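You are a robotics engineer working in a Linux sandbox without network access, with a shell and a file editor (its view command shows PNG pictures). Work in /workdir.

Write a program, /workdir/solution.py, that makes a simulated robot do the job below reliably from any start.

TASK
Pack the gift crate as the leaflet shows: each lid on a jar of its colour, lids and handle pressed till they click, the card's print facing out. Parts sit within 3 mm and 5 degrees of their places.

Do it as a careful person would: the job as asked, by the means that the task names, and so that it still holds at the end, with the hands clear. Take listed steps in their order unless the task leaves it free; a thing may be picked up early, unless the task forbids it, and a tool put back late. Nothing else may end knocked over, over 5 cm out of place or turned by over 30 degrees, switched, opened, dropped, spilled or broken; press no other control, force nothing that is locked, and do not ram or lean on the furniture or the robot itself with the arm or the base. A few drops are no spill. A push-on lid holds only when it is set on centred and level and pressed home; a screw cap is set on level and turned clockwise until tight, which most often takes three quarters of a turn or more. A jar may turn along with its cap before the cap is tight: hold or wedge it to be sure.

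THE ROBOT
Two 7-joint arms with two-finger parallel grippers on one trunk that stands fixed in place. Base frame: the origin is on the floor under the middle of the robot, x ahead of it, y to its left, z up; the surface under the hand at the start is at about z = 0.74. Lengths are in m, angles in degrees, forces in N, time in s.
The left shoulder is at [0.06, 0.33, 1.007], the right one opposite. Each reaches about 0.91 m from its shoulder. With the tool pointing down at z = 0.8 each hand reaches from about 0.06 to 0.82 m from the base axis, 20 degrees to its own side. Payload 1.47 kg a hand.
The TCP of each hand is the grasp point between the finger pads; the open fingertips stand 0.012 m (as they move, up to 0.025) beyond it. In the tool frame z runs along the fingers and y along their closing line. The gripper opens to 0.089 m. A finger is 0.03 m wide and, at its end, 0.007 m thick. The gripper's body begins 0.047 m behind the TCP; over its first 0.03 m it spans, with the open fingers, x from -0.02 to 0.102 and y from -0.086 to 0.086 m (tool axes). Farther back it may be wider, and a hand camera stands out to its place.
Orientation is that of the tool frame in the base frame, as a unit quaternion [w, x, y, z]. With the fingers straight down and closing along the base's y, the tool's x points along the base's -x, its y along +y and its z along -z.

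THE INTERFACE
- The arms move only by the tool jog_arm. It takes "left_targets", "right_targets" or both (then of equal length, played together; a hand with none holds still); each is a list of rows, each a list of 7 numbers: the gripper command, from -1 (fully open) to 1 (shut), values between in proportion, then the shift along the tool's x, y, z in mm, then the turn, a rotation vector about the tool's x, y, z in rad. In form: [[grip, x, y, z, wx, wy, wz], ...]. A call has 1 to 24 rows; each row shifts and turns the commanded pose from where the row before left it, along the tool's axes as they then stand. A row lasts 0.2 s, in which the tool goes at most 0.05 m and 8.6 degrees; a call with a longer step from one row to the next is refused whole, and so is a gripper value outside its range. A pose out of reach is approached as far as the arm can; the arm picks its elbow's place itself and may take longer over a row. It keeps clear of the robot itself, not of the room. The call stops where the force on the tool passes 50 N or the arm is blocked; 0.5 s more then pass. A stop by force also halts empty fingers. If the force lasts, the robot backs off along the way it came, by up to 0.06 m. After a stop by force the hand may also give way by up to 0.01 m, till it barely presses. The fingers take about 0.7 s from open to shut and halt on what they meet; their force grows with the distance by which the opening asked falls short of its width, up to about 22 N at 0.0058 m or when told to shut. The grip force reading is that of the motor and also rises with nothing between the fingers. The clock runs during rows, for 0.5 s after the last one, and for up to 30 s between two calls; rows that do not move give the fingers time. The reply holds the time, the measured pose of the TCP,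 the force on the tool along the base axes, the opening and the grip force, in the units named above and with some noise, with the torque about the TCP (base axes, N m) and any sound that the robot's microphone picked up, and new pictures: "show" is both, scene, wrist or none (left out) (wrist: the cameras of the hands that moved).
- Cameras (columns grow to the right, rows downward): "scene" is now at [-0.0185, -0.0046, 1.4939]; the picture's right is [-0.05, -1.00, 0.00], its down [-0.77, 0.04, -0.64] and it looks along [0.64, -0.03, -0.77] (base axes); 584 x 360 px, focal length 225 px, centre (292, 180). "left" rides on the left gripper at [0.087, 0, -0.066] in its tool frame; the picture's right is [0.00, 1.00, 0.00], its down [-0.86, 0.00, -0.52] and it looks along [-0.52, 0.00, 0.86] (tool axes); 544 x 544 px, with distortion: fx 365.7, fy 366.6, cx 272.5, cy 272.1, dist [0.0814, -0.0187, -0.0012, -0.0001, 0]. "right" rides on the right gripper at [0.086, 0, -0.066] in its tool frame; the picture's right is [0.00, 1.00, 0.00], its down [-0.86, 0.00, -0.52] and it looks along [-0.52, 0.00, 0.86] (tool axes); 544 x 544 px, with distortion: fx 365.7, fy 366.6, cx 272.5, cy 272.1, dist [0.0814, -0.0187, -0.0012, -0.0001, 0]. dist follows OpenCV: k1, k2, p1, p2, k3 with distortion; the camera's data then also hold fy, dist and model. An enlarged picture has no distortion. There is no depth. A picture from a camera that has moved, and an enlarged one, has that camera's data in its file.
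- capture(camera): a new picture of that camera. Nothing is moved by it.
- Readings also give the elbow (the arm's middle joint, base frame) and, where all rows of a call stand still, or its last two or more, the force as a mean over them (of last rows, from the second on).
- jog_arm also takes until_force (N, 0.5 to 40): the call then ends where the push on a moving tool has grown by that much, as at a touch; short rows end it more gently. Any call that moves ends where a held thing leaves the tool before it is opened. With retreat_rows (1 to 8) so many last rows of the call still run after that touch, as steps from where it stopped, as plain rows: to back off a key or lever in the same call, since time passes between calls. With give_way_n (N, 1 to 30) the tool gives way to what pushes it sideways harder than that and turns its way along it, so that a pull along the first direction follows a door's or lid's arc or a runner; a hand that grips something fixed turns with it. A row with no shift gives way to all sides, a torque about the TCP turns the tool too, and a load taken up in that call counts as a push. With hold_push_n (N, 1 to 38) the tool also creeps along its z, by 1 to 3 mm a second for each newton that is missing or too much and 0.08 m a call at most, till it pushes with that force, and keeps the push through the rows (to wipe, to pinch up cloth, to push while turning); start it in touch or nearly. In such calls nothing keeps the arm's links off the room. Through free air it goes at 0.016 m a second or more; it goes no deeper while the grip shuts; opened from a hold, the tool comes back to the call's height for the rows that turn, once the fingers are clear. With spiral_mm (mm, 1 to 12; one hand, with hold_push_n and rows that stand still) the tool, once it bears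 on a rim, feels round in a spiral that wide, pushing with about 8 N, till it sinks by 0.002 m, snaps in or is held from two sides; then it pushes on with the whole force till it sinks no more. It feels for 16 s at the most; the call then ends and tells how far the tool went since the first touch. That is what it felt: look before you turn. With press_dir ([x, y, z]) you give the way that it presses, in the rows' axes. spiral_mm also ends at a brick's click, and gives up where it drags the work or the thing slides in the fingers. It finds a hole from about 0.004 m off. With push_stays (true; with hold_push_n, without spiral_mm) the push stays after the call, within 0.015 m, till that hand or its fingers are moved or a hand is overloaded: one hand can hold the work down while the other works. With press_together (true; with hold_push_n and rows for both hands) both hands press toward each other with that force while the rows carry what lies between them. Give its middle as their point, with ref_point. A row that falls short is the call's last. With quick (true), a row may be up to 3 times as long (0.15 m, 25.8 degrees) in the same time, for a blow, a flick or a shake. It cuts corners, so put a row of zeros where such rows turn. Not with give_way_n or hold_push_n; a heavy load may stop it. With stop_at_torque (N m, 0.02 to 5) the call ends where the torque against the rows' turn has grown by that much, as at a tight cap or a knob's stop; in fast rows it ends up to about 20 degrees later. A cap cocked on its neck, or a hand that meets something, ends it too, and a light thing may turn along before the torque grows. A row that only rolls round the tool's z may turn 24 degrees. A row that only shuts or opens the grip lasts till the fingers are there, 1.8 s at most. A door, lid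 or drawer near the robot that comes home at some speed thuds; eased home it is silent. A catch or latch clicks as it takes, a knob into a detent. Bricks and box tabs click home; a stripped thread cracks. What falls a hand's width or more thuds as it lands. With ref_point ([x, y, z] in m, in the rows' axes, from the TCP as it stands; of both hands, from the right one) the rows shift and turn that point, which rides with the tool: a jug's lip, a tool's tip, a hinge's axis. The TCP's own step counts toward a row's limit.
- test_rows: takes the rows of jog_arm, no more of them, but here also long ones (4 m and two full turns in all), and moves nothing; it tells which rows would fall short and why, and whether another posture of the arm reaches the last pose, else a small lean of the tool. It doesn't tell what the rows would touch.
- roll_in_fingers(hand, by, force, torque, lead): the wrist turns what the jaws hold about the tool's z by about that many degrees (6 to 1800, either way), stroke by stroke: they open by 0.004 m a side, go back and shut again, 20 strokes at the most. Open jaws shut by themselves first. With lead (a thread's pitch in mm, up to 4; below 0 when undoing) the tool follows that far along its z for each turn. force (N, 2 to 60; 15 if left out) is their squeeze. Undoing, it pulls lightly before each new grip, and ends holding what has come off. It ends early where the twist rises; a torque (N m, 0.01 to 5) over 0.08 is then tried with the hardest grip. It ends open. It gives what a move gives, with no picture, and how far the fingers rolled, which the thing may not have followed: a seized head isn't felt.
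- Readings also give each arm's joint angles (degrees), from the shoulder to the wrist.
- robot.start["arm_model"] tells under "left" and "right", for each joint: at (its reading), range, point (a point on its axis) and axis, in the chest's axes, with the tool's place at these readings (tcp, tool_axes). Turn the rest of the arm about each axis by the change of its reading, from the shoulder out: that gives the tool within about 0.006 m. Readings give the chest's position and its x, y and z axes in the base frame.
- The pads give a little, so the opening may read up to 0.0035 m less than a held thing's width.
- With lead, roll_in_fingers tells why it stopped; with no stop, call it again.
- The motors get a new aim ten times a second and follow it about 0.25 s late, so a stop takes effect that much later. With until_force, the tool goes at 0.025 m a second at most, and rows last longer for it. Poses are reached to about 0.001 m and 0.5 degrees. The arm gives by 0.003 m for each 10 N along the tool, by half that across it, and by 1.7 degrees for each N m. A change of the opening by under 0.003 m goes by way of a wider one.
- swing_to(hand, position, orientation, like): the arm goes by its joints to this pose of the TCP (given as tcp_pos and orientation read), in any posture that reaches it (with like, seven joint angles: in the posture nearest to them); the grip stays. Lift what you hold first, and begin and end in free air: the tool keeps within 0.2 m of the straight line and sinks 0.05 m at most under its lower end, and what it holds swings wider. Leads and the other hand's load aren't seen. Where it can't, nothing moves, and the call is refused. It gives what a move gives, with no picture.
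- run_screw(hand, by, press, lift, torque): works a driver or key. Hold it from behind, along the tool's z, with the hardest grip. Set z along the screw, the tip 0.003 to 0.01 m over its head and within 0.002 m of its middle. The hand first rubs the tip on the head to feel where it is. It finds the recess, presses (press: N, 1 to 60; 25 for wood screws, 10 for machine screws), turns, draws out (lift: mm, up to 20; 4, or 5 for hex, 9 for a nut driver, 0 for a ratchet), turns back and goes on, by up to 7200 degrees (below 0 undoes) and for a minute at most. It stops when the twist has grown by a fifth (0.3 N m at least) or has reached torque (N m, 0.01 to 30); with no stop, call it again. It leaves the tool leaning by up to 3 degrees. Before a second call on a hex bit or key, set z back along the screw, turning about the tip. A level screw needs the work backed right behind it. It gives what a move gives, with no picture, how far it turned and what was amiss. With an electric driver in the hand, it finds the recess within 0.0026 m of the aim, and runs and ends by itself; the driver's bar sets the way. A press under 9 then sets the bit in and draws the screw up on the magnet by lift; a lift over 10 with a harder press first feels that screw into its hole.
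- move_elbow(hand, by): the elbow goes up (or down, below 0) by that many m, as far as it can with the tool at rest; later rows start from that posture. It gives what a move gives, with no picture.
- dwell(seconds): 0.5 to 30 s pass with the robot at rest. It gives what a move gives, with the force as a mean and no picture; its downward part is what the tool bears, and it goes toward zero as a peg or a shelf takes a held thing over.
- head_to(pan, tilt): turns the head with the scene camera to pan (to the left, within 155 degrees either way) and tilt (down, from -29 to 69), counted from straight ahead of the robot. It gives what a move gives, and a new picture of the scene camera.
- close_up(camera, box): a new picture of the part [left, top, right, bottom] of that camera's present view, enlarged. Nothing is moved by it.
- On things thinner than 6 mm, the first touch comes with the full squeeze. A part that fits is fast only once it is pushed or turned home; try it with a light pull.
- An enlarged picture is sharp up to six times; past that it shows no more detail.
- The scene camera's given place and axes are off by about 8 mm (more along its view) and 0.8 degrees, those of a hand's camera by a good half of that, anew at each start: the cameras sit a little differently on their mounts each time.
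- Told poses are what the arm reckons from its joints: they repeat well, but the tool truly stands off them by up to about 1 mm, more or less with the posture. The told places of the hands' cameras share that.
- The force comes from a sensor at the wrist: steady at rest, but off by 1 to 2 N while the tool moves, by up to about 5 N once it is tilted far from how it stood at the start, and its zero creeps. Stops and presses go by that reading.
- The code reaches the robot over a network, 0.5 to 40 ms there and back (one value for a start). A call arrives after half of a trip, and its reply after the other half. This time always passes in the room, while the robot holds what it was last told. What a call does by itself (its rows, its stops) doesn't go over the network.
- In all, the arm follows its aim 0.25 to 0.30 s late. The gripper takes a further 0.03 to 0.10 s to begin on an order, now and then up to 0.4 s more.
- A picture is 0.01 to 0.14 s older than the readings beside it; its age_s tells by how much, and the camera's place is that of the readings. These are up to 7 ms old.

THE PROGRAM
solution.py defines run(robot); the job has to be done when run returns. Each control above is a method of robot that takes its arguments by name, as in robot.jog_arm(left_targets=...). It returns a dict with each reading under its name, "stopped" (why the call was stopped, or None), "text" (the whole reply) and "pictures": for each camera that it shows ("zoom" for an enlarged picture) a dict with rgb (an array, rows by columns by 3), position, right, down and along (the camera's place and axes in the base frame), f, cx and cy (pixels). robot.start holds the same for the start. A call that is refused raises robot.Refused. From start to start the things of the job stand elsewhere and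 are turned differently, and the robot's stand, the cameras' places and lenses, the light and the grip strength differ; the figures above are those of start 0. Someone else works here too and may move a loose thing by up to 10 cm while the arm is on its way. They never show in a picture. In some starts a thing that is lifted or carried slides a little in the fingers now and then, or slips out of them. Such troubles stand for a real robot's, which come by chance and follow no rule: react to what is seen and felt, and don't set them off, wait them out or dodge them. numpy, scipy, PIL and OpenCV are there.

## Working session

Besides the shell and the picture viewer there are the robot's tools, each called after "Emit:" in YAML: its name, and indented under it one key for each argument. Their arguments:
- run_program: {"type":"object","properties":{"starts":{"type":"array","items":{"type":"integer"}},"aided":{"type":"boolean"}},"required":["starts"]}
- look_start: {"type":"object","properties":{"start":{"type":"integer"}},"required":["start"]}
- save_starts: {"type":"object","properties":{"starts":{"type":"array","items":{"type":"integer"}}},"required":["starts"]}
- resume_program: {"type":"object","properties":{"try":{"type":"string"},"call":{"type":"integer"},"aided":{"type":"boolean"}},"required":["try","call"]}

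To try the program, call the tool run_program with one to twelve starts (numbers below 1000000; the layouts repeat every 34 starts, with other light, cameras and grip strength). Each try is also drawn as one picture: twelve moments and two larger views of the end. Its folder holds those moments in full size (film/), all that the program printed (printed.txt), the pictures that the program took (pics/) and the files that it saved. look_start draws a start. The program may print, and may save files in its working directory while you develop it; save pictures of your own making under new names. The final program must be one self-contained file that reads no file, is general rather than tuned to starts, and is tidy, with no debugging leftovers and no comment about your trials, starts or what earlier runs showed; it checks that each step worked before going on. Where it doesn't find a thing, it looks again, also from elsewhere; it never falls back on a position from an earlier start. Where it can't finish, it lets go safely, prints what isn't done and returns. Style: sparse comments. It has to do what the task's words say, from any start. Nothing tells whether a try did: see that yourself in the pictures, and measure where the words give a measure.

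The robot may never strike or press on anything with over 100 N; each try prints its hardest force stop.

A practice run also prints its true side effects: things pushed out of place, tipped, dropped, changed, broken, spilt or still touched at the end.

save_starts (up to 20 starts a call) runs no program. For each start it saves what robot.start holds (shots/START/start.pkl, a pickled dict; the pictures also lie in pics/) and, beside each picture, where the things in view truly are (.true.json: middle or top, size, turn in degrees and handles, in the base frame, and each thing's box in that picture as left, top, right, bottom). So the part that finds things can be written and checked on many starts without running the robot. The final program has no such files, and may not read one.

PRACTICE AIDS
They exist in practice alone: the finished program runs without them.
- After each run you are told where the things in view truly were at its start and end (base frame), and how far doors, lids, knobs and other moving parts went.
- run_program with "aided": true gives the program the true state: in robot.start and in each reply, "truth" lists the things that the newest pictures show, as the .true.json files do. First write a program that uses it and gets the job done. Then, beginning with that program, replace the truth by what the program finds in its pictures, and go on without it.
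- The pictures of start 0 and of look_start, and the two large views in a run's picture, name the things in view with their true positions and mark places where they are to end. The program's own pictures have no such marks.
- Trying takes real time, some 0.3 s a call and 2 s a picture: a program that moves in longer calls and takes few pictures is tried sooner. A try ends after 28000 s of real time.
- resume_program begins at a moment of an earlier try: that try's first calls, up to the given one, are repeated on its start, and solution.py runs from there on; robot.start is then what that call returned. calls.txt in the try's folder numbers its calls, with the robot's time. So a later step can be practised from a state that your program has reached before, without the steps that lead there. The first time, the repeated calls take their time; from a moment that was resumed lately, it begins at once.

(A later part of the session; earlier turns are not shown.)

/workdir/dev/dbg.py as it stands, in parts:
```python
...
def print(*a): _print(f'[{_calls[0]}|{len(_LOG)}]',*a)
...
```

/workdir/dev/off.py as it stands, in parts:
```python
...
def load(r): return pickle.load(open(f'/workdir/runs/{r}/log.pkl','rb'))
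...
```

```bash
cd /workdir/dev; sed -n 401,700p p9_task.py; cat dbg.py t39.py t40.py
```

```text
        arm.lower(shift(z=-0.006) @ T, LIGHT_TOUCH, 0.001)
        self.let_go(arm, self.bench.ground(arm.load_pose))

    def lay_down(self, arm):
        T = plan_laying(arm, self.bench.solids())
        self.travel(arm, T)
        arm.move_over(T)
        if not arm.lower(shift(z=0.02) @ T):
            arm.lower(shift(z=-0.02) @ T, LIGHT_TOUCH, 0.0015)
        self.let_go(arm, arm.load_pose)

    def hand_over(self, giver, pose, grip):
        taker, part = self.other(giver), giver.load

        def aside(arm, T):
            return shift(y=0.13 * arm.sign, z=0.04) @ T

        self.travel(giver, giver.ready)
        giver.swing(aside(giver, pose @ giver.grip.pose))
        giver.settle(pose @ giver.grip.pose)
        self.look(giver)
        T = giver.load_pose @ grip.pose
        taker.open_to(grip.approach)
        taker.swing(aside(taker, T @ shift(z=-0.05)))
        try:
            taker.settle(T @ shift(z=-0.045))
            if taker.move(T, step=0.004, until_force=TOUCH):
                raise Trouble(f"the fingers met the {part}")
            taker.settle(T)
            if not self.take(part, Pick(taker, grip, T)):
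                raise Trouble(f"the other hand did not get hold of the {part}")
            giver.load = None
            giver.open_to(giver.grip.approach)
        finally:
            for arm in sorted(self.arms, key=lambda arm: bool(arm.load)):
                if not arm.load:
                    arm.move(arm.aim @ shift(z=-0.045), step=0.01)
                arm.move(aside(arm, arm.aim))
                arm.swing(arm.ready if arm.load else arm.rest)

    def push_home(self, arm, way, T):
        """Lowers the load to the tool's pose T and presses; returns whether it went home."""
        mouth, *lead_in = threading(arm, T) if arm.load.shape is CARD else [shift(z=way.entry + 0.004) @ T]
        arm.heard = ""
        arm.move_over(mouth)
        if arm.lower(mouth):
            return False
        arm.settle(mouth, 0.0004)
        if arm.feel_along(lead_in):
            note("miss", arm.load, (arm.pose - T)[:3, 3] * 1000)
            return False
        stages = (way.entry - 0.003, 0.0005), (0.004, 0.002), (-0.0045, 0.0007)
        touched = any(arm.lower(shift(z=height) @ T, way.touch, step) for height, step in stages)
        high = arm.pose[2, 3] - T[2, 3]
        if "snap" not in arm.heard and not (high < way.caught and (touched or high > -0.0035)):
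            note("miss", arm.load, high * 1000, touched)
            return False
        for force in way.press:
            arm.lower(shift(z=-0.008) @ T, force, 0.001)
            note("press", arm.load, high * 1000, (arm.pose[2, 3] - T[2, 3]) * 1000, force, arm.heard)
            if "snap" in arm.heard:
                return True
        return not way.clicks and arm.pose[2, 3] - T[2, 3] < 0.012

    def seat(self, arm, place):
        """Sets the load on its place; after a miss it looks again and aims a little aside."""
        def measure(view):
            self.measure_crate([view])
            if place.under:
                self.measure_packed(place.under, [view])

        for misses, offset in enumerate(FEELERS):
            if misses % 4 == 1 or not (misses or place.shape.side):
                self.show_load(arm)
            T = self.line_up(arm, lambda: self.goal(place), measure)
            if self.push_home(arm, HANDLING[place.shape], frame(self.goal(place)[:3, :3] @ [*offset, 0] / 1000) @ T):
                place.part = self.let_go(arm, self.goal(place))
                self.settle_in(place, place.part.pose)
                return
            self.rise(arm)
        if can_stop_over(place.shape, arm.grip):
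            self.put_down(arm, plan_stopover(self.arms, arm, self.goal(place), self.bench.solids()))
        raise Trouble(f"the {place} would not go home")

    def press_down(self, arm, place):
        """Presses on a divider's top edge with the shut fingers, and so feels whether it is all the way in."""
        part = place.part
        arm.open_to(0)
        tips = apply(frame(rotation=arm.aim[:3, :3]), hand_points(0))
        tip = tips[tips[:, 2] < tips[:, 2].min() + 0.001].mean(0)
        T = frame(apply(part.pose, (0, 0.003, 0.040)) - tip, arm.aim[:3, :3])
        arm.move_over(T)
        arm.lower(shift(z=0.008) @ T, 8)
        for force in (8, 18):
            arm.lower(shift(z=-0.004) @ T, force, 0.001)
            high = arm.pose[2, 3] - T[2, 3]
            if high < 0.0018:
                break
        note("pressed", part, high * 1000)
        self.rise(arm)
        if high > 0.0025:
            part.pose, part.place, place.part = shift(z=high) @ part.pose, None, None
            raise Trouble(f"the {part} stands too high")

    def straighten(self, place):
        bench, part = self.bench, place.part
        pick = plan_pick(self.arms, part, part.pose, bench.solids(part))[1]
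        if not pick:
            return
        arm, hold, offset = pick.arm, frame(-part.pose[:3, 3]) @ pick.pose, self.offset(place)
        self.travel(arm, pick.pose)
        self.reach_down(part, pick, HANDLING[part.shape].rise_out + 0.005)
        self.measure_packed(place, [self.look(arm, wide=False)])
        self.reach_down(part, replace(pick, pose=frame(part.pose[:3, 3]) @ hold))
        T = frame(-offset) @ arm.pose
        arm.open_to(0)
        arm.lift(0.003)
        arm.settle(shift(z=0.003) @ T, 0.0004)
        arm.lower(shift(z=-0.003) @ T, LIGHT_TOUCH, 0.0007)
        arm.open_to(pick.grip.release)
        arm.lift(0.045)
        self.settle_in(place, bench.crate.pose @ place.pose)

    def offset(self, place):
        return (place.part.pose - self.bench.crate.pose @ place.pose)[:3, 3] * [1, 1, 0]

    def inspect(self, places):
        middle = apply(self.bench.crate.pose, (0, 0, 0.06))
        views = [self.look_at(self.nearest_arm(middle), middle, roll, 0.27) for roll in (-110, 0, 110)]
        self.measure_crate(views)
        for place in places:
            if not self.measure_packed(place, views):
                raise Lost(place.part, "is not in its place")
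        note("inspect", *[(p.part.place - p.pose)[:2, 3] * 1000 for p in places])

    def set_right(self, shapes, limit):
        places = [p for p in self.places if p.part and p.shape in shapes]
        for _ in range(3):
            self.inspect(places)
            crooked = [p for p in places if p.shape.side and np.linalg.norm(self.offset(p)) > limit]
            for place in crooked:
                self.straighten(place)
            if not crooked:
                return

    def choose(self, places):
        """The part to take next, with its goal and the way to take it: a fallen one first, then one for a far place."""
        bench = self.bench
        pairs = [(self.goal(place), [p for p in bench.loose(place.shape) if p.colour == place.colour])
                 for place in self.far_first(places)]
        for goal, parts in [(goal, [p for p in parts if p.astray]) for goal, parts in pairs] + pairs:
            plans = [(*plan_pick(self.arms, part, goal, bench.solids(part)), part) for part in parts]
            _, pick, part = min(plans, key=lambda plan: plan[0], default=(0, None, None))
            if pick:
                return part, goal, pick
        for goal, part in ((goal, part) for goal, parts in pairs for part in parts):
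            for other in sorted(bench.loose(JAR, LID, HANDLE), key=lambda p: gap(p, part))[1:5]:
                if plan_pick(self.arms, part, goal, bench.solids(part, other))[1]:
                    aim = self.goal_of(other)
                    if pick := plan_pick(self.arms, other, aim, bench.solids(other))[1]:
                        return other, aim, pick
        for goal, part in ((goal, part) for goal, parts in pairs for part in parts if part.astray):
            self.bring_nearer(part, goal)
        raise Trouble(f"no {places[0].shape.name} is in sight and in reach")

    def far_first(self, places):
        crate, shoulder = self.bench.crate.pose, self.arms[0].shoulder
        return sorted(places, key=lambda p: -np.linalg.norm((apply(crate, p.pose[:3, 3]) - shoulder)[:2]))

    def places_for(self, part):
        return self.far_first([p for p in vacant(self.places) if str(p) == str(part)])

    def goal_of(self, part):
        return self.bench.crate.pose @ self.places_for(part)[0].pose

    def advance(self, step):
        """Moves one part: to its place, to the other hand, to a handier spot, or out of another's way."""
        arm = next((arm for arm in self.arms if arm.load), None) or self.fetch(*self.choose(vacant(step)))
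        part, grip, other, solids = arm.load, arm.grip, self.other(arm), self.bench.solids()
        for place in [p for p in self.places_for(part) if p in step and not grip.rough]:
            if putting(arm, part.shape, self.goal(place), grip, solids, 0.003)[1] is not None:
                self.seat(arm, place)
                if part.shape in (LONG, SHORT):
                    self.press_down(arm, place)
                return
        goal = self.goal_of(part)
        if can_stop_over(part.shape, grip) or part.shape is not step[0].shape and slant(grip.pose) < 70:
            self.put_down(arm, plan_stopover(self.arms, arm, goal, solids))
        elif plan := plan_handover(arm, other, goal, solids):
            self.hand_over(arm, *plan)
        else:
            self.lay_down(arm)
            raise Lost(part, "had to be laid down")

    def forget(self, part):
        self.lost.append(part)
        self.bench.parts = [p for p in self.bench.parts if p is not part]
        for place in self.places:
            if place.part is part:
                place.part = None

    def keep_trying(self, action, done=lambda: True):
        troubled, lost = False, None
        for _ in range(TRIES):
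            try:
                if troubled:
                    self.look_again(lost)
                troubled = False
                action()
                if done():
                    return
            except (Trouble, self.robot.Refused) as trouble:
                print(f"Trying again: {trouble}.")
                troubled, lost = True, getattr(trouble, "part", None)
                if lost:
                    self.forget(lost)
        raise Trouble("too many tries")

    def work(self):
        self.get_ready()
        for _ in range(2 * len(self.places)):
            step = next((step for step in self.steps if vacant(step)), None)
            if not step:
                return
            left = len(vacant(step))
            self.keep_trying(lambda: self.advance(step), lambda: len(vacant(step)) < left)
            if not vacant(step) and step[0].shape in CHECKS:
                self.keep_trying(lambda: self.set_right(*CHECKS[step[0].shape]))

    def clear_hands(self):
        for arm in self.arms:
            if arm.load:
                self.lay_down(arm)

    def put_trays_back(self):
        for tray, home in list(self.homes.items()) * 2:
            if np.greater(apart(tray.pose, home), (0.02, 10)).any():
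                self.slide_tray(tray, home)


def run(robot):
    packer = Packer(robot)
    for action in (packer.work, packer.clear_hands, packer.put_trays_back, packer.park):
        try:
            action()
        except Exception as trouble:
            print(f"Stopped: {trouble}.")
    left = vacant(packer.places)
    print("Not packed: " + ", ".join(map(str, left)) + "." if left else "The crate is packed.")


# ---- dev only
import pickle, time, traceback
_LOG=[];_calls=[0]
class _Spy:
    def __init__(s,r): s._r=r;s.start=r.start;s.Refused=r.Refused;s.last=None
    def __getattr__(s,n):
        f=getattr(s._r,n)
        def g(**k):
            r=f(**k);_calls[0]+=1;s.last=r;_TRACE.append((_calls[0],n,k,{a:b for a,b in r.items() if a not in('pictures','truth')}))
            if 'left the tool' in str(r.get('stopped')):
                h='left' if 'left hand' in r['stopped'] else 'right';print('  SLIP',r['t'],'taken at',_taken[0],'now',r[h+'_tcp_pos'],'in',[f.name for f in traceback.extract_stack()[-6:-2]])
            elif (r.get('stopped') and 'changed by as much' not in r['stopped']) or r.get('heard','snap')!='snap': print(f'    {n} t={r["t"]}',str(r.get('stopped'))[:110],r.get('heard',''))
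            return r
        return g
_print=print
_NOTES=[];_TRACE=[]
def note(tag,*a):
    t=f'[{_calls[0]}|{len(_LOG)}] {tag} '+' '.join(str(np.round(x,2 if isinstance(x,float) and abs(x)<=1 else 1)) if isinstance(x,(float,np.ndarray)) else str(x) for x in a);_NOTES.append(t)
    if {'TRUE':lambda:np.abs(a[1]).max()>6,'confirm':lambda:a[1]<.62 or np.abs(a[2]).max()>6,'take':lambda:abs(a[1])>1,'crate':lambda:a[0]<.65,'packed':lambda:a[1]<.55,'pressed':lambda:a[1]>1,'press':lambda:a[3]>12 or a[1]>3,'inspect':lambda:np.abs(a).max()>1.6,
        'load':lambda:a[1]<.65 or np.abs(a[2]).max()>3 or a[3]>2}.get(tag,lambda:True)(): _print(t)
_taken=[0];_take=Packer.take
def _take2(self,part,pick):
    r=_take(self,part,pick);_taken[0]=(pick.arm.readings['t'],pick.arm.readings[pick.arm.side+'_tcp_pos']);return r
Packer.take=_take2
_again=Scout.look_again
def _again2(self,lost):
    try: _again(self,lost)
    finally:
        tr=self.robot.last.get('truth') or []
        m=[(s.name,c) for s,c in self.bench.missing()];o=[(t["name"],t["centre"],t["tilt"]) for t in tr if t["tilt"]>5]
        if m or o: print("  missing",m,o)
Scout.look_again=_again2
for _n in ('hand_over','put_down','straighten'):
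    def _w(self,*a,_f=getattr(Packer,_n),_n=_n): print(_n,a[0].load if _n!='straighten' else a[0]);return _f(self,*a)
    setattr(Packer,_n,_w)
def print(*a): _print(f'[{_calls[0]}|{len(_LOG)}]',*a)
_look=Scout.look
def _look2(self,arm,wide=True):
    v=_look(self,arm,wide);r=self.robot.last
    _LOG.append(dict(call=_calls[0],tag=traceback.extract_stack()[-2].name+('' if wide else '_close'),side=arm.side,pic=r['pictures'][arm.side],tool=arm.pose,opening=arm.opening,mount=arm.camera.mount,error=arm.camera.error.copy(),white=arm.camera.white,
        load=arm.load and (arm.load.shape.name,arm.load.colour),grasp=arm.grip and inverse(arm.grip.pose),other=(lambda o:o.load and (o.load.shape.name,o.pose,o.grip.pose,o.opening))(self.other(arm)),truth=r.get('truth'),joints=arm.readings[arm.side+'_joint angles'],crate=self.bench.crate.pose,parts=[(p.shape.name,p.colour,p.pose,p.place) for p in self.bench.parts+self.bench.trays+self.bench.furniture]))
    if arm.load and r.get('truth'):
        T=arm.load_pose;sh=arm.load.shape;c=apply(T,[0,0,{JAR:.0425,LID:.006,CARD:.028}.get(sh,.02)])
        for t in r['truth']:
            d=(np.array(t['centre'])-c)@arm.pose[:3,:3]*1000
            if sh.name.split()[-1] in t['name'].split() and 3.5<np.linalg.norm(d)<40: note('TRUE',arm.load,d,t['tilt'])
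    return v
Scout.look=_look2
def _final(spy):
    r=spy.capture(camera='scene');tr=r.get('truth')
    if not tr: return
    c=[t for t in tr if 'crate' in t['name']][0];C=frame((*c['centre'][:2],TABLE))@turn('z',c['yaw'])@shift(0,.0036,0);out=[];worst=0
    goals={'long':[(0,0,27)],'short':[(32,0,27),(-32,0,27)],'chilli':[(-64,32,49.5),(-64,-32,49.5)],'celery':[(0,32,49.5),(0,-32,49.5)],'cheese':[(64,32,49.5),(64,-32,49.5)],
      'red':[(-64,32,89),(-64,-32,89)],'green':[(0,32,89),(0,-32,89)],'yellow':[(64,32,89),(64,-32,89)],'card':[(0,-71.1,40)]}
    for t in tr:
        g=[goals[w] for w in t['name'].split() if w in goals]
        if g:
            d=min((apply(inverse(C),t['centre'])*1000-x for x in g[0]),key=np.linalg.norm);worst=max(worst,np.linalg.norm(d))
            if np.linalg.norm(d)>2.4 or t['tilt']>2: out.append(f"{t['name']} {d.round(0)} tilt {t['tilt']}")
    print('FINAL',len(tr),f'worst {worst:.1f}',out if len(out)<5 else f'{len(out)} out')
_run=run
def run(robot):
    t=time.process_time()
    spy=_Spy(robot)
    try: _run(spy)
    except Exception: print(traceback.format_exc()[-500:])
    try: _final(spy)
    except Exception: print(traceback.format_exc()[-300:])
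    print(f'calls {_calls[0]} cpu {time.process_time()-t:.0f}')
    pickle.dump(_LOG,open('log.pkl','wb'));pickle.dump(_TRACE,open('trace.pkl','wb'));open('notes.txt','w').write('\n'.join(_NOTES))
from lib import *
import resource
L=runlog('029_start68');print(resource.getrusage(0).ru_maxrss//1024,'MB before')
V=[view_of(e) for e in L[:4]];c=V[0].camera;c.error=np.zeros(6)
for v in V:v.camera=c
t=time.time();print(calibrate(c,V,L[0]['crate'])[:3,3],c.error,time.time()-t);print(resource.getrusage(0).ru_maxrss//1024,'MB after')
import pickle,glob,numpy as np
from scipy.spatial.transform import Rotation
for d in sorted(glob.glob('/workdir/runs/02[1289]_*/trace.pkl')):
    tr=pickle.load(open(d,'rb'));s=d.split('/')[-2]
    for h,k in (('left',1),('right',-1)):
        E=np.array([r[h+'_elbow'] for c,n,a,r in tr if h+'_elbow' in r]);J=np.array([r[h+'_joint angles'] for c,n,a,r in tr if h+'_elbow' in r]);C=[c for c,n,a,r in tr if h+'_elbow' in r]
        i=(k*E[:,1]).argmax();s+=f' | {h} out {E[i].round(2)} @{C[i]} minz {E[:,2].min():.2f} j3max {np.abs(J[:,2]).max():.0f}'
    print(s,[(c,r['stopped'][:70]) for c,n,a,r in tr if 'blocked' in str(r.get('stopped'))][:1])
```

```bash
cd /workdir/dev; cp -r /workdir/dev /tmp/dev_bak8; python t40.py; cat ../runs/029_start113/printed.txt | head -60; cat ed.py; cat mock.py
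```

```text
021_start13 | left out [-0.02  0.37  1.29] @33 minz 1.12 j3max 56 | right out [-0.07 -0.52  1.19] @727 minz 1.07 j3max 121 []
021_start15 | left out [-0.06  0.55  1.16] @1501 minz 1.07 j3max 122 | right out [ 0.03 -0.41  1.29] @1 minz 1.05 j3max 56 []
021_start17 | left out [-0.03  0.4   1.28] @33 minz 1.08 j3max 55 | right out [ 0.06 -0.53  1.23] @543 minz 0.99 j3max 142 []
021_start36 | left out [-0.05  0.44  1.26] @329 minz 1.06 j3max 151 | right out [ 0.04 -0.51  1.25] @1 minz 1.08 j3max 56 []
021_start37 | left out [-0.02  0.37  1.29] @33 minz 1.13 j3max 55 | right out [ 0.07 -0.54  1.22] @408 minz 1.08 j3max 121 []
021_start39 | left out [-0.03  0.39  1.28] @33 minz 1.10 j3max 56 | right out [-0.06 -0.57  1.14] @595 minz 1.05 j3max 141 []
021_start40 | left out [-0.02  0.37  1.29] @33 minz 1.12 j3max 56 | right out [-0.07 -0.53  1.19] @676 minz 1.07 j3max 121 []
021_start41 | left out [-0.02  0.36  1.29] @33 minz 1.11 j3max 55 | right out [-0.06 -0.54  1.18] @386 minz 1.03 j3max 124 []
021_start42 | left out [0.05 0.63 1.  ] @718 minz 1.00 j3max 142 | right out [ 0.31 -0.43  1.14] @423 minz 1.12 j3max 56 []
021_start43 | left out [-0.06  0.48  1.23] @161 minz 1.14 j3max 122 | right out [-0.07 -0.48  1.23] @401 minz 1.12 j3max 121 []
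022_start70 | left out [0.33 0.34 1.13] @69 minz 1.08 j3max 35 | right out [ 0.07 -0.48  1.26] @1 minz 1.12 j3max 53 []
022_start71 | left out [-0.06  0.55  1.17] @618 minz 1.12 j3max 135 | right out [ 0.08 -0.46  1.27] @1 minz 1.11 j3max 68 []
022_start74 | left out [-0.07  0.49  1.23] @1126 minz 1.12 j3max 148 | right out [-0.07 -0.54  1.17] @659 minz 1.08 j3max 130 []
022_start75 | left out [0.3  0.34 1.19] @80 minz 1.11 j3max 46 | right out [ 0.05 -0.5   1.25] @1 minz 1.12 j3max 55 []
022_start76 | left out [-0.07  0.54  1.18] @559 minz 1.07 j3max 143 | right out [-0.06 -0.45  1.25] @581 minz 1.12 j3max 123 []
022_start81 | left out [-0.07  0.48  1.23] @186 minz 1.12 j3max 121 | right out [ 0.09 -0.43  1.29] @1 minz 1.12 j3max 60 []
028_start69 | left out [0.03 0.5  1.25] @486 minz 1.04 j3max 56 | right out [ 0.1  -0.52  1.23] @1 minz 1.08 j3max 57 []
028_start73 | left out [0.32 0.41 1.12] @209 minz 1.10 j3max 56 | right out [ 0.31 -0.43  1.13] @592 minz 1.09 j3max 56 []
028_start79 | left out [0.05 0.43 1.29] @273 minz 1.13 j3max 64 | right out [ 0.07 -0.47  1.27] @1 minz 1.14 j3max 56 []
028_start82 | left out [-0.03  0.38  1.29] @127 minz 1.05 j3max 56 | right out [ 0.04 -0.51  1.24] @1 minz 1.09 j3max 40 []
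029_start103 | left out [0.32 0.42 1.12] @117 minz 1.02 j3max 131 | right out [ 0.04 -0.51  1.24] @1 minz 1.06 j3max 58 []
029_start113 | left out [0.27 0.36 1.21] @97 minz 1.10 j3max 39 | right out [-0.07 -0.52  1.2 ] @547 minz 1.04 j3max 121 []
029_start116 | left out [-0.06  0.56  1.16] @113 minz 1.04 j3max 128 | right out [ 0.06 -0.49  1.26] @1 minz 1.08 j3max 56 [(113, 'stopped in row 11 (left hand): the arm was blocked (forearm on somethi')]
029_start19 | left out [0.31 0.36 1.17] @103 minz 1.05 j3max 57 | right out [ 0.12 -0.51  1.23] @1 minz 1.07 j3max 121 []
029_start68 | left out [0.28 0.36 1.2 ] @146 minz 1.08 j3max 55 | right out [ 0.13 -0.51  1.23] @1 minz 1.07 j3max 123 []
029_start72 | left out [-0.06  0.55  1.16] @815 minz 1.12 j3max 122 | right out [-0.07 -0.52  1.2 ] @803 minz 1.03 j3max 121 []
029_start80 | left out [-0.04  0.36  1.29] @177 minz 1.05 j3max 56 | right out [-0.07 -0.5   1.21] @767 minz 1.08 j3max 121 []
029_start86 | left out [-0.07  0.49  1.22] @208 minz 1.03 j3max 148 | right out [ 0.29 -0.49  1.1 ] @450 minz 1.07 j3max 122 []
[545|53] confirm green lid 0.17 [6.3 8.1]
[545|53] Trying again: the green lid is not where it was.
[559|56] hunt green lid 0.82 [ 397.  -428.8  746. ] 0.19
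[569|57] confirm green lid 0.24 [3.8 8.9]
[569|57] Trying again: the green lid is not where it was.
[583|60] hunt green lid 0.85 [ 397.  -428.8  746.3] 0.71
[593|61] confirm green lid 0.23 [3.5 8.3]
[593|61] Trying again: the green lid is not where it was.
[607|64] hunt green lid 0.86 [ 397.  -428.8  746. ] 0.86
[617|65] confirm green lid 0.22 [2.7 9.2]
[617|65] Trying again: the green lid is not where it was.
[631|68] hunt green lid 0.87 [ 396.9 -428.9  745.7] 1.1
[641|69] confirm green lid 0.22 [3.6 9.3]
[641|69] Trying again: the green lid is not where it was.
[655|72] hunt green lid 0.79 [ 397.  -428.9  746.1] 0.79
[665|73] confirm green lid 0.28 [3.1 9.2]
[665|73] Trying again: the green lid is not where it was.
[679|76] hunt green lid 0.81 [ 397.3 -428.9  746.5] 2.0
[689|77] confirm green lid 0.25 [2.7 9.1]
[689|77] Trying again: the green lid is not where it was.
[703|80] hunt green lid 0.86 [ 396.9 -428.9  746. ] 2.3
[713|81] confirm green lid 0.2 [3.4 9. ]
[713|81] Trying again: the green lid is not where it was.
[727|84] hunt green lid 0.88 [ 397.1 -428.7  746. ] 1.1
[737|85] confirm green lid 0.22 [3.1 9. ]
[737|85] Trying again: the green lid is not where it was.
[751|88] hunt green lid 0.82 [ 397.1 -428.8  746. ] 0.58
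[761|89] confirm green lid 0.28 [ 4.  10.1]
[761|89] Trying again: the green lid is not where it was.
[761|89] Stopped: too many tries.
[764|89] Not packed: red lid, green lid, handle, card.
[765|89] FINAL 16 worst 411.9 5 out
[765|89] calls 765 cpu 380
def sub(f,a,b):
    s=open(f).read();assert s.count(a)==1,(f,s.count(a),a[:60]);open(f,'w').write(s.replace(a,b))
def span_(f,a,z,b):
    s=open(f).read();assert s.count(a)==1,(f,s.count(a),a);i=s.index(a);j=s.index(z,i+len(a)) if z else len(s);open(f,'w').write(s[:i]+b+s[j:])
# logic test without pictures: perception replaced by the truth
from lib import *
class Refused(Exception): pass
class Mock:
    Refused=Refused
    def __init__(s):
        s.T={'left':tool_pose((.41,.21,1.03),0),'right':tool_pose((.43,-.17,1.06),0)};s.w={'left':.0888,'right':.0888};s.n=0;s.pk=None
        pic=dict(right=[1,0,0],down=[0,1,0],along=[0,0,1],position=[0,0,0])
        s.start={**FR.start,**s.rd(),'chest position':[0,0,1.007],'pictures':{'left':pic,'right':pic}}
    def rd(s,**k):
        d={'stopped':None,'t':0,**k};s.n+=1
        for h in s.T:
            x,y,z,w=Rotation.from_matrix(s.T[h][:3,:3]).as_quat();d[h+'_orientation']=[w,x,y,z];d[h+'_tcp_pos']=s.T[h][:3,3].tolist();d[h+'_width']=s.w[h]
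        return d
    def jog_arm(s,left_targets=None,right_targets=None,until_force=None):
        h='left' if left_targets else 'right';arm=s.pk.arms[h=='right'];rows=left_targets or right_targets;assert len(rows)<=24
        for r in rows:
            assert np.linalg.norm(r[1:4])<=50 and np.linalg.norm(r[4:])<np.radians(8.6),r
            s.T[h]=s.T[h]@twist([*np.divide(r[1:4],1000),*r[4:]]);s.w[h]=max((1-r[0])*.0444,s.hold.get(h,0) if r[0]>-1 else 0)
            if until_force and arm.load:
                P=s.T[h]@inverse(arm.grip.pose);g=[p for st in s.pk.steps for p in st if not p.part and str(p)==str(arm.load) and np.linalg.norm((s.pk.bench.crate.pose@p.pose-P)[:2,3])<.004]
                z=(s.pk.bench.crate.pose@g[0].pose)[2,3] if g else TABLE
                if P[2,3]<z: s.T[h]=shift(z=z-P[2,3])@s.T[h];return s.rd(stopped='touch',heard='snap')
        return s.rd()
    def swing_to(s,hand,position,orientation,like):
        s.T[hand]=frame(position,Rotation.from_quat(orientation[1:]+orientation[:1]).as_matrix());return s.rd()
    hold={}
class P2(Packer):
    def look(s,arm,wide=True):
        if wide and not arm.load: arm.open_to(MAX_OPENING)
        return type('V',(),{'shows':lambda s,p:np.ones(len(p),bool)})()
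    def get_bearings(s,pan): s.park()
    def survey(s,*a): pass
    def look_at_tray(s,*a,**k): pass
    def look_again(s,lost): s.park()
    def confirm(s,*a): pass
    def measure_crate(s,*a): pass
    def measure_packed(s,place,v):
        if place.shape is LID and not getattr(s,'once',0): s.once=1;s.settle_in(place,shift(.003)@place.part.pose)
        return True
    def measure_load(s,*a,**k): pass
    def show_load(s,arm):
        try: Packer.show_load(s,arm)
        except (AttributeError,TypeError):
            o=s.other(arm);print('  show: clearance',round(clearance(apply(o.pose,o.points),hand_solids(arm.pose,arm.opening),.2),3),np.round(o.posture(o.pose),2),np.round(arm.posture(arm.pose),2))
    def take(s,part,pick): s.robot.hold[pick.arm.side]=pick.grip.width;return Packer.take(s,part,pick)
    def put_down(s,arm,T): print('put down',arm.load,T[:2,3]);Packer.put_down(s,arm,T)
    def hand_over(s,arm,*a): print("hand over",arm.load);Packer.hand_over(s,arm,*a)
Bench.update=lambda s,v:None
def mock(s):
    P=true_parts(one(s));R=Mock();pk=P2(R);R.pk=pk;B=pk.bench
    for a in pk.arms:a.camera.mount=frame((.087,0,-.066),np.array([[0,1,0],[-.855,0,-.519],[-.519,0,.855]]).T)
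    B.crate=P[0];B.trays=[Part(sh,p.pose) for sh,p in zip(TRAYS,[p for p in P if p.shape is TRAY])];B.furniture=[P[-1],Part(WALL,frame(P[-1].pose[:3,3]))];B.parts=[p for p in P[1:] if p.shape not in(TRAY,LEAFLET)]
    for sh,c in B.missing():
        xy=max(((x,y) for x in np.arange(.35,.6,.03) for y in np.arange(-.4,.3,.03)),key=lambda p:clearance(np.array([[*p,.75]]),B.solids(),.2));B.parts.append(Part(sh,shift(*xy,TABLE),c))
    return pk
if __name__=='__main__':
  for s in map(int,sys.argv[1:]):
    pk=mock(s);t=time.time();pk.work();print(s,'calls',pk.robot.n,round(time.time()-t))
```

```bash
cd /workdir/dev; cat > t42.py <<'E'
import pickle,sys,numpy as np
d=sys.argv[1];h=sys.argv[2];a,b=int(sys.argv[3]),int(sys.argv[4])
tr=pickle.load(open(f'/workdir/runs/{d}/trace.pkl','rb'))
for c,n,k,r in tr:
    if a<=c<=b and h+'_elbow' in r and (h+'_targets' in k or k.get('hand')==h):
        print(c,n,len(k.get(h+'_targets',[])),np.round(r[h+'_tcp_pos'],2),'el',np.round(r[h+'_elbow'],2),np.round(r[h+'_joint angles']).astype(int),str(r.get('stopped'))[:60])
E
python t42.py 029_start116 left 20 175; echo; python t42.py 029_start72 left 780 830; echo;  python t42.py 029_start86 left 150 215
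```

```text
20 jog_arm 20 [ 0.59 -0.16  0.95] el [0.27 0.14 1.11] [  35   60   35   33  -39   88 -113] None
23 jog_arm 13 [ 0.68 -0.05  0.88] el [0.35 0.28 1.05] [  2  76  53  36  -1  78 -92] None
26 jog_arm 13 [ 0.69 -0.14  0.94] el [0.29 0.17 1.11] [ 32  60  14  36 -14  64   4] None
29 jog_arm 14 [ 0.62 -0.1   0.92] el [0.26 0.13 1.11] [ 48  60  -9  36 -13  86  92] None
32 jog_arm 13 [0.74 0.16 1.04] el [0.26 0.3  1.23] [  5  33  11  67   1  62 -21] None
35 jog_arm 1 [0.74 0.16 1.04] el [0.26 0.3  1.23] [  5  33  11  67   1  62 -21] None
36 jog_arm 16 [0.34 0.6  1.03] el [0.02 0.32 1.3 ] [-26 -18 -15 124  -5  74 -90] None
37 swing_to 0 [0.34 0.6  1.03] el [0.03 0.31 1.3 ] [-42 -17  -2 124   0  73 -93] None
48 jog_arm 16 [0.78 0.23 0.88] el [0.34 0.34 1.11] [ -6  59  18  47   5  71 -89] None
51 jog_arm 3 [0.78 0.23 0.88] el [0.34 0.34 1.11] [ -6  59  18  47   5  71 -89] None
52 jog_arm 1 [0.78 0.23 0.88] el [0.34 0.34 1.11] [ -6  59  18  46   5  72 -89] None
53 jog_arm 1 [0.78 0.23 0.88] el [0.34 0.34 1.11] [ -6  60  18  45   5  72 -89] None
54 jog_arm 16 [0.78 0.23 0.82] el [0.34 0.35 1.1 ] [ -6  62  18  51   4  64 -91] None
55 jog_arm 1 [0.78 0.23 0.82] el [0.34 0.35 1.1 ] [ -6  62  18  52   4  64 -91] None
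56 jog_arm 1 [0.78 0.23 0.82] el [0.34 0.35 1.1 ] [ -6  62  18  51   4  64 -91] None
57 jog_arm 1 [0.78 0.23 0.82] el [0.34 0.35 1.1 ] [ -7  62  18  52   5  64 -91] None
58 jog_arm 1 [0.78 0.24 0.82] el [0.34 0.35 1.1 ] [ -7  61  18  52   4  63 -91] None
59 jog_arm 1 [0.78 0.24 0.82] el [0.34 0.35 1.1 ] [ -7  62  18  52   4  64 -91] None
60 jog_arm 7 [0.78 0.23 0.79] el [0.34 0.35 1.09] [ -6  64  18  52   4  61 -92] None
61 jog_arm 1 [0.78 0.24 0.79] el [0.34 0.35 1.09] [ -7  64  18  53   5  61 -92] None
62 jog_arm 1 [0.78 0.23 0.79] el [0.34 0.35 1.09] [ -6  64  18  52   4  62 -92] None
63 jog_arm 1 [0.78 0.24 0.79] el [0.35 0.35 1.09] [ -6  64  18  51   4  62 -92] None
64 jog_arm 1 [0.78 0.23 0.79] el [0.35 0.35 1.09] [ -6  64  18  52   4  62 -92] None
65 jog_arm 1 [0.78 0.23 0.79] el [0.34 0.35 1.09] [ -7  63  18  53   4  61 -92] None
66 jog_arm 3 [0.78 0.23 0.81] el [0.34 0.35 1.1 ] [ -7  62  18  52   4  63 -91] None
67 jog_arm 5 [0.78 0.23 0.91] el [0.34 0.34 1.12] [ -6  58  18  43   4  75 -88] None
68 jog_arm 15 [0.38 0.1  0.98] el [-0.07  0.3   1.27] [  1 -34  37 146  11  46  30] None
75 jog_arm 11 [ 0.64 -0.15  0.91] el [0.29 0.18 1.13] [ 25  58  41  52 -52  69  61] None
78 jog_arm 1 [ 0.64 -0.15  0.91] el [0.29 0.18 1.13] [ 25  58  41  52 -52  69  61] None
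79 jog_arm 18 [ 0.64 -0.15  0.84] el [0.3  0.19 1.11] [ 24  62  38  57 -54  61  64] None
80 jog_arm 1 [ 0.64 -0.15  0.84] el [0.3  0.19 1.11] [ 24  62  38  57 -54  61  64] None
81 jog_arm 14 [ 0.64 -0.15  0.83] el [0.3  0.19 1.11] [ 24  62  38  58 -54  60  65] None
82 jog_arm 17 [ 0.64 -0.15  0.8 ] el [0.3  0.18 1.09] [ 25  65  36  58 -55  57  66] None
83 jog_arm 12 [ 0.64 -0.15  0.79] el [0.3  0.18 1.09] [ 25  65  35  58 -55  57  66] stopped in row 10 (left hand): the force on the tool changed
84 jog_arm 8 [ 0.64 -0.15  0.79] el [0.3  0.18 1.09] [ 25  65  35  58 -55  57  66] stopped in row 7 (left hand): the force on the tool changed 
85 jog_arm 1 [ 0.64 -0.15  0.79] el [0.3  0.18 1.09] [ 25  64  35  58 -55  56  67] None
86 jog_arm 5 [ 0.64 -0.15  0.84] el [0.3  0.19 1.11] [ 25  61  36  58 -52  60  64] None
87 jog_arm 3 [ 0.64 -0.15  0.89] el [0.29 0.19 1.13] [ 26  58  37  55 -50  65  62] None
88 jog_arm 1 [ 0.64 -0.15  0.89] el [0.29 0.19 1.13] [ 26  58  37  55 -50  65  62] None
89 jog_arm 2 [ 0.69 -0.13  0.89] el [0.29 0.16 1.08] [ 30  68  35  33 -48  71  51] None
90 jog_arm 17 [ 0.69 -0.14  0.82] el [0.3  0.16 1.04] [ 31  74  33  32 -48  65  52] None
91 jog_arm 13 [ 0.69 -0.14  0.81] el [0.3  0.16 1.04] [ 30  75  32  33 -48  64  53] None
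92 jog_arm 4 [ 0.69 -0.13  0.89] el [0.29 0.16 1.07] [ 30  68  33  33 -46  70  51] None
93 jog_arm 15 [0.74 0.21 0.89] el [0.33 0.36 1.13] [-13  57  41  55 -24  75 108] None
94 jog_arm 1 [0.74 0.21 0.89] el [0.33 0.36 1.13] [-13  57  41  55 -24  75 108] None
97 jog_arm 3 [0.74 0.21 0.88] el [0.33 0.36 1.13] [-13  58  40  56 -24  74 108] None
98 jog_arm 1 [0.74 0.21 0.88] el [0.33 0.36 1.13] [-13  58  40  56 -24  74 108] None
99 jog_arm 1 [0.74 0.21 0.88] el [0.33 0.36 1.13] [-13  58  40  56 -24  74 108] None
100 jog_arm 14 [0.74 0.21 0.82] el [0.33 0.36 1.12] [-14  60  38  61 -25  66 108] None
101 jog_arm 1 [0.74 0.21 0.82] el [0.33 0.36 1.12] [-14  60  38  61 -25  66 108] None
102 jog_arm 7 [0.74 0.21 0.79] el [0.34 0.36 1.11] [-13  62  37  60 -25  64 107] None
103 jog_arm 1 [0.74 0.21 0.79] el [0.34 0.36 1.11] [-13  62  37  61 -25  64 108] None
104 jog_arm 1 [0.74 0.21 0.79] el [0.34 0.36 1.11] [-13  62  37  61 -25  64 108] None
105 jog_arm 1 [0.74 0.21 0.79] el [0.34 0.36 1.11] [-13  62  37  61 -25  64 108] None
106 jog_arm 1 [0.74 0.21 0.79] el [0.34 0.36 1.11] [-14  62  38  62 -25  63 107] None
107 jog_arm 1 [0.74 0.21 0.79] el [0.34 0.36 1.11] [-14  62  38  62 -25  63 107] None
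108 jog_arm 3 [0.74 0.21 0.81] el [0.33 0.36 1.12] [-14  60  38  62 -24  65 107] None
109 jog_arm 5 [0.74 0.21 0.91] el [0.33 0.35 1.14] [-12  56  40  52 -23  78 107] None
110 jog_arm 24 [0.42 0.22 1.05] el [0.12 0.51 1.24] [-86  45 126 121 -36  90 -30] None
111 jog_arm 1 [0.42 0.22 1.05] el [0.12 0.51 1.24] [-85  45 125 120 -35  90 -30] None
112 jog_arm 1 [0.42 0.22 1.05] el [0.12 0.51 1.24] [-85  45 125 120 -35  90 -30] None
113 jog_arm 11 [0.34 0.57 1.03] el [-0.06  0.56  1.16] [-128   65  124  122  -50  102  -46] stopped in row 11 (left hand): the arm was blocked (forearm 
115 jog_arm 11 [0.42 0.22 1.05] el [0.1  0.5  1.25] [-91  40 128 121 -31  87 -34] None
116 jog_arm 1 [0.42 0.22 1.05] el [0.1  0.5  1.25] [-91  41 127 121 -31  87 -34] None
117 jog_arm 11 [0.34 0.6  1.03] el [-0.06  0.56  1.15] [-128   65  122  119  -52  103  -47] stopped in row 11 (left hand): the arm was blocked (forearm 
119 jog_arm 11 [0.42 0.22 1.05] el [0.1  0.5  1.25] [-90  41 127 121 -32  87 -33] None
120 swing_to 0 [0.44 0.17 1.06] el [-0.02  0.35  1.29] [ 17 -27   2 134  11  55 102] None
121 jog_arm 7 [0.44 0.04 1.02] el [0.03 0.33 1.3 ] [ 20 -14  15 130   9  44 118] None
122 jog_arm 1 [0.44 0.04 1.02] el [0.03 0.33 1.3 ] [ 20 -14  15 130   9  44 118] None
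123 jog_arm 1 [0.44 0.04 1.02] el [0.03 0.32 1.3 ] [ 20 -14  16 129   9  45 119] None
124 jog_arm 1 [0.44 0.04 1.02] el [0.03 0.32 1.3 ] [ 20 -14  16 129   9  45 119] None
136 jog_arm 1 [0.44 0.04 1.02] el [0.03 0.33 1.3 ] [ 20 -14  16 130   9  44 119] None
137 jog_arm 5 [0.43 0.05 1.06] el [0.01 0.33 1.3 ] [ 20 -19  15 127  10  52 118] None
138 jog_arm 4 [0.43 0.18 1.1 ] el [-0.04  0.36  1.29] [ 17 -30   0 129  10  63 103] None
139 swing_to 0 [0.34 0.6  1.03] el [0.03 0.31 1.3 ] [-42 -18  -2 124   0  73 -94] None
143 jog_arm 21 [0.44 0.06 1.14] el [0.03 0.23 1.29] [-48 -24  56 103  45  89  96] None
144 jog_arm 1 [0.44 0.06 1.14] el [0.03 0.23 1.29] [-48 -24  56 103  45  89  96] None
147 jog_arm 1 [0.44 0.06 1.14] el [0.03 0.23 1.29] [-48 -24  56 103  45  89  96] None
148 jog_arm 21 [0.34 0.6  1.03] el [0.03 0.31 1.3 ] [-42 -17  -2 124  -1  73 -93] None
149 swing_to 0 [0.34 0.6  1.03] el [0.03 0.31 1.3 ] [-42 -18  -2 124  -1  73 -93] None
171 jog_arm 15 [0.7  0.21 0.88] el [0.29 0.35 1.19] [ -9  42  20  77   8  61 -88] None
174 jog_arm 3 [0.71 0.21 0.88] el [0.29 0.35 1.19] [ -9  42  19  77   8  61 -88] None
175 jog_arm 1 [0.71 0.21 0.88] el [0.29 0.35 1.19] [ -9  42  20  77   8  61 -88] None

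805 jog_arm 20 [0.58 0.1  0.96] el [0.23 0.33 1.25] [-13  26  46  91 -19  71 118] None
808 jog_arm 17 [0.62 0.03 0.97] el [0.3  0.3  1.18] [ -4  48  58  66 -39  85  19] None
811 jog_arm 17 [0.54 0.02 0.97] el [0.29 0.37 1.19] [-22  49  82  89 -49  84 -76] None
814 jog_arm 1 [0.54 0.02 0.97] el [0.29 0.36 1.19] [-22  49  82  89 -49  84 -76] None
815 jog_arm 16 [0.34 0.6  1.03] el [-0.06  0.55  1.16] [-129   63  122  119  -51  102  -48] None
816 swing_to 0 [0.34 0.6  1.03] el [0.03 0.31 1.3 ] [-42 -17  -2 124   0  73 -93] None

150 jog_arm 1 [ 0.64 -0.15  0.79] el [0.2  0.08 1.08] [-111  -70  129   61   44   51   18] None
151 jog_arm 5 [ 0.64 -0.15  0.84] el [0.2  0.08 1.1 ] [-110  -66  127   61   43   55   18] None
152 jog_arm 3 [ 0.64 -0.15  0.89] el [0.2  0.09 1.11] [-111  -63  125   57   42   61   19] None
153 jog_arm 1 [ 0.64 -0.15  0.89] el [0.2  0.09 1.11] [-112  -64  125   57   42   61   19] None
154 jog_arm 1 [ 0.67 -0.16  0.89] el [0.26 0.12 1.07] [-125  -72  127   32   42   70   24] None
155 jog_arm 17 [ 0.68 -0.15  0.82] el [0.26 0.12 1.04] [-126  -78  128   32   44   64   24] None
156 jog_arm 12 [ 0.68 -0.16  0.81] el [0.27 0.12 1.03] [-126  -79  128   32   44   64   24] None
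157 jog_arm 4 [ 0.67 -0.15  0.89] el [0.25 0.11 1.07] [-123  -72  125   36   44   68   22] None
158 jog_arm 14 [0.72 0.2  0.89] el [0.29 0.23 1.16] [-150  -50  142   66   40   75 -101] None
159 jog_arm 1 [0.72 0.2  0.88] el [0.29 0.23 1.16] [-150  -50  142   66   40   75 -101] None
162 jog_arm 3 [0.72 0.2  0.87] el [0.3  0.23 1.16] [-150  -51  142   66   41   74 -102] None
163 jog_arm 1 [0.72 0.2  0.87] el [0.3  0.23 1.16] [-150  -51  142   66   41   74 -102] None
164 jog_arm 1 [0.72 0.2  0.87] el [0.3  0.23 1.16] [-150  -51  142   66   41   74 -102] None
165 jog_arm 14 [0.72 0.2  0.82] el [0.3  0.23 1.14] [-150  -54  144   69   42   68 -103] None
166 jog_arm 1 [0.72 0.2  0.82] el [0.3  0.23 1.14] [-150  -54  144   69   42   68 -103] None
167 jog_arm 1 [0.72 0.2  0.82] el [0.3  0.23 1.15] [-150  -54  144   69   42   68 -103] None
168 jog_arm 1 [0.72 0.2  0.82] el [0.3  0.23 1.14] [-150  -54  144   69   42   68 -103] None
169 jog_arm 1 [0.72 0.2  0.82] el [0.3  0.23 1.14] [-150  -54  144   69   42   68 -103] None
170 jog_arm 1 [0.72 0.2  0.82] el [0.3  0.22 1.14] [-150  -54  144   69   42   68 -103] None
171 jog_arm 7 [0.72 0.2  0.79] el [0.31 0.22 1.13] [-150  -56  145   70   43   66 -104] None
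172 jog_arm 1 [0.72 0.2  0.79] el [0.31 0.22 1.13] [-150  -56  145   70   43   66 -104] None
173 jog_arm 1 [0.72 0.2  0.79] el [0.31 0.22 1.13] [-150  -56  145   70   43   66 -104] None
174 jog_arm 1 [0.72 0.2  0.79] el [0.31 0.22 1.14] [-150  -56  145   70   43   66 -104] None
175 jog_arm 1 [0.72 0.2  0.79] el [0.31 0.22 1.13] [-150  -56  145   70   43   66 -104] None
176 jog_arm 1 [0.72 0.2  0.79] el [0.31 0.22 1.13] [-150  -56  144   70   43   66 -104] None
177 jog_arm 3 [0.72 0.2  0.81] el [0.3  0.22 1.14] [-150  -55  144   69   42   68 -104] None
178 jog_arm 5 [0.72 0.2  0.91] el [0.29 0.24 1.17] [-151  -49  142   62   38   78  -99] None
179 jog_arm 15 [0.41 0.1  0.98] el [0.08 0.4  1.29] [-99  21 139 133 -24  58  53] None
186 jog_arm 9 [ 0.65 -0.09  0.91] el [0.24 0.14 1.14] [-126  -54  146   56   24   68   19] None
189 jog_arm 1 [ 0.65 -0.08  0.91] el [0.24 0.14 1.15] [-126  -54  146   56   24   68   19] None
190 jog_arm 17 [ 0.65 -0.09  0.84] el [0.24 0.12 1.13] [-125  -58  146   60   27   60   17] None
191 jog_arm 1 [ 0.65 -0.09  0.84] el [0.24 0.13 1.13] [-125  -58  146   60   27   60   17] None
192 jog_arm 1 [ 0.65 -0.09  0.84] el [0.24 0.12 1.13] [-125  -58  145   61   27   60   18] None
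193 jog_arm 1 [ 0.65 -0.09  0.84] el [0.24 0.12 1.13] [-125  -57  146   61   27   59   17] None
194 jog_arm 1 [ 0.65 -0.09  0.84] el [0.24 0.12 1.13] [-125  -57  146   62   27   59   17] None
195 jog_arm 14 [ 0.65 -0.08  0.83] el [0.24 0.12 1.12] [-125  -58  146   61   28   60   17] None
196 jog_arm 17 [ 0.65 -0.08  0.8 ] el [0.24 0.12 1.11] [-126  -60  148   62   28   55   17] None
197 jog_arm 12 [ 0.65 -0.09  0.8 ] el [0.24 0.12 1.11] [-125  -60  148   63   28   54   17] stopped in row 10 (left hand): the force on the tool changed
198 jog_arm 9 [ 0.65 -0.09  0.8 ] el [0.24 0.12 1.11] [-125  -61  148   63   28   55   17] stopped in row 8 (left hand): the force on the tool changed 
199 jog_arm 1 [ 0.65 -0.09  0.8 ] el [0.24 0.12 1.11] [-126  -61  148   62   28   56   17] None
200 jog_arm 5 [ 0.65 -0.09  0.84] el [0.24 0.12 1.13] [-125  -58  146   60   28   60   17] None
201 jog_arm 3 [ 0.65 -0.09  0.89] el [0.24 0.13 1.14] [-125  -56  144   56   27   66   18] None
202 jog_arm 1 [ 0.65 -0.09  0.89] el [0.24 0.13 1.14] [-125  -56  144   57   27   66   18] None
203 jog_arm 1 [ 0.68 -0.09  0.89] el [0.28 0.14 1.09] [-134  -66  145   35   28   75   20] None
204 jog_arm 17 [ 0.69 -0.09  0.82] el [0.28 0.14 1.05] [-134  -72  145   34   30   70   20] None
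205 jog_arm 13 [ 0.69 -0.09  0.81] el [0.28 0.14 1.05] [-134  -73  145   35   31   68   20] None
206 jog_arm 4 [ 0.68 -0.09  0.88] el [0.28 0.14 1.08] [-133  -67  143   35   31   75   19] None
207 jog_arm 1 [ 0.68 -0.09  0.88] el [0.28 0.14 1.08] [-134  -67  143   35   31   75   19] None
208 jog_arm 20 [0.34 0.6  1.03] el [-0.07  0.49  1.22] [-142   48  122  121  -39   90  -58] None
209 swing_to 0 [0.34 0.6  1.03] el [0.03 0.3  1.3 ] [-42 -18  -1 124   0  73 -93] None
```

```bash
cd /workdir; cat runs/029_start116/printed.txt | head -30; python - <<'E'
import pickle
s=pickle.load(open('shots/0/start.pkl','rb')) if __import__('os').path.exists('shots/0/start.pkl') else None
import numpy as np
np.set_printoptions(precision=3,suppress=True)
for k,v in s['arm_model']['left'].items(): print(k,np.array(v))
E
```

```text
[109|14] hand_over short divider
[111|14] Trying again: it found no way there; nothing moved.
[113|14]     jog_arm t=256.9 stopped in row 11 (left hand): the arm was blocked (forearm on something outside); the commanded pose is now t 
[114|14]   missing [] [('short divider', [0.322, 0.602, 0.994], 11)]
[114|14] hand_over short divider
[115|14] Trying again: it found no way there; nothing moved.
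[117|14]     jog_arm t=264.4 stopped in row 11 (left hand): the arm was blocked (forearm on something outside); the commanded pose is now t 
[118|14]   missing [] [('short divider', [0.316, 0.626, 0.994], 11)]
[118|14] hand_over short divider
[159|17] press short divider 4.7 0.9 7 
[429|41] inspect [0.  0.7] [-0.5  0.8] [ 0.4 -0.5] [ 0.2 -0.3] [1.6 0.8] [0.8 0.6]
[541|53] packed red jar 0.53
[614|57] put_down handle
[673|64] inspect [0.6 0.9] [0.3 0.6] [ 0.6 -1. ] [ 0.9 -0.5] [ 1.5 -0.2] [1.7 0.9]
[673|64] straighten yellow lid
[802|78] The crate is packed.
[803|78] FINAL 16 worst 2.6 ['cheese jar [ 2.  1. -0.] tilt 0']
[803|78] calls 803 cpu 165
at [  38.03  -21.45  -16.27  126.54   -6.08   74.37 -155.37]
range [[-175.  175.]
 [-116.  118.]
 [-175.  175.]
 [  -3.  181.]
 [-175.  175.]
 [ -95.  178.]
 [-175.  175.]]
point [[ 0.06   0.33   0.   ]
 [ 0.06   0.33   0.   ]
 [-0.024  0.396  0.273]
 [ 0.022  0.379  0.291]
 [ 0.344  0.241  0.272]
 [ 0.344  0.241  0.272]
 [ 0.413  0.209  0.175]]
axis [[ 0.     0.    -1.   ]
 [ 0.616  0.788  0.   ]
 [ 0.288 -0.225 -0.931]
 [ 0.386  0.917 -0.102]
 [-0.876  0.399  0.272]
 [ 0.415  0.91  -0.001]
 [ 0.003 -0.001  1.   ]]
slides [False False False False False False False]
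tcp [0.412 0.209 0.025]
tool_axes [[-1.    -0.002  0.003]
 [-0.002  1.     0.001]
 [-0.003  0.001 -1.   ]]
```

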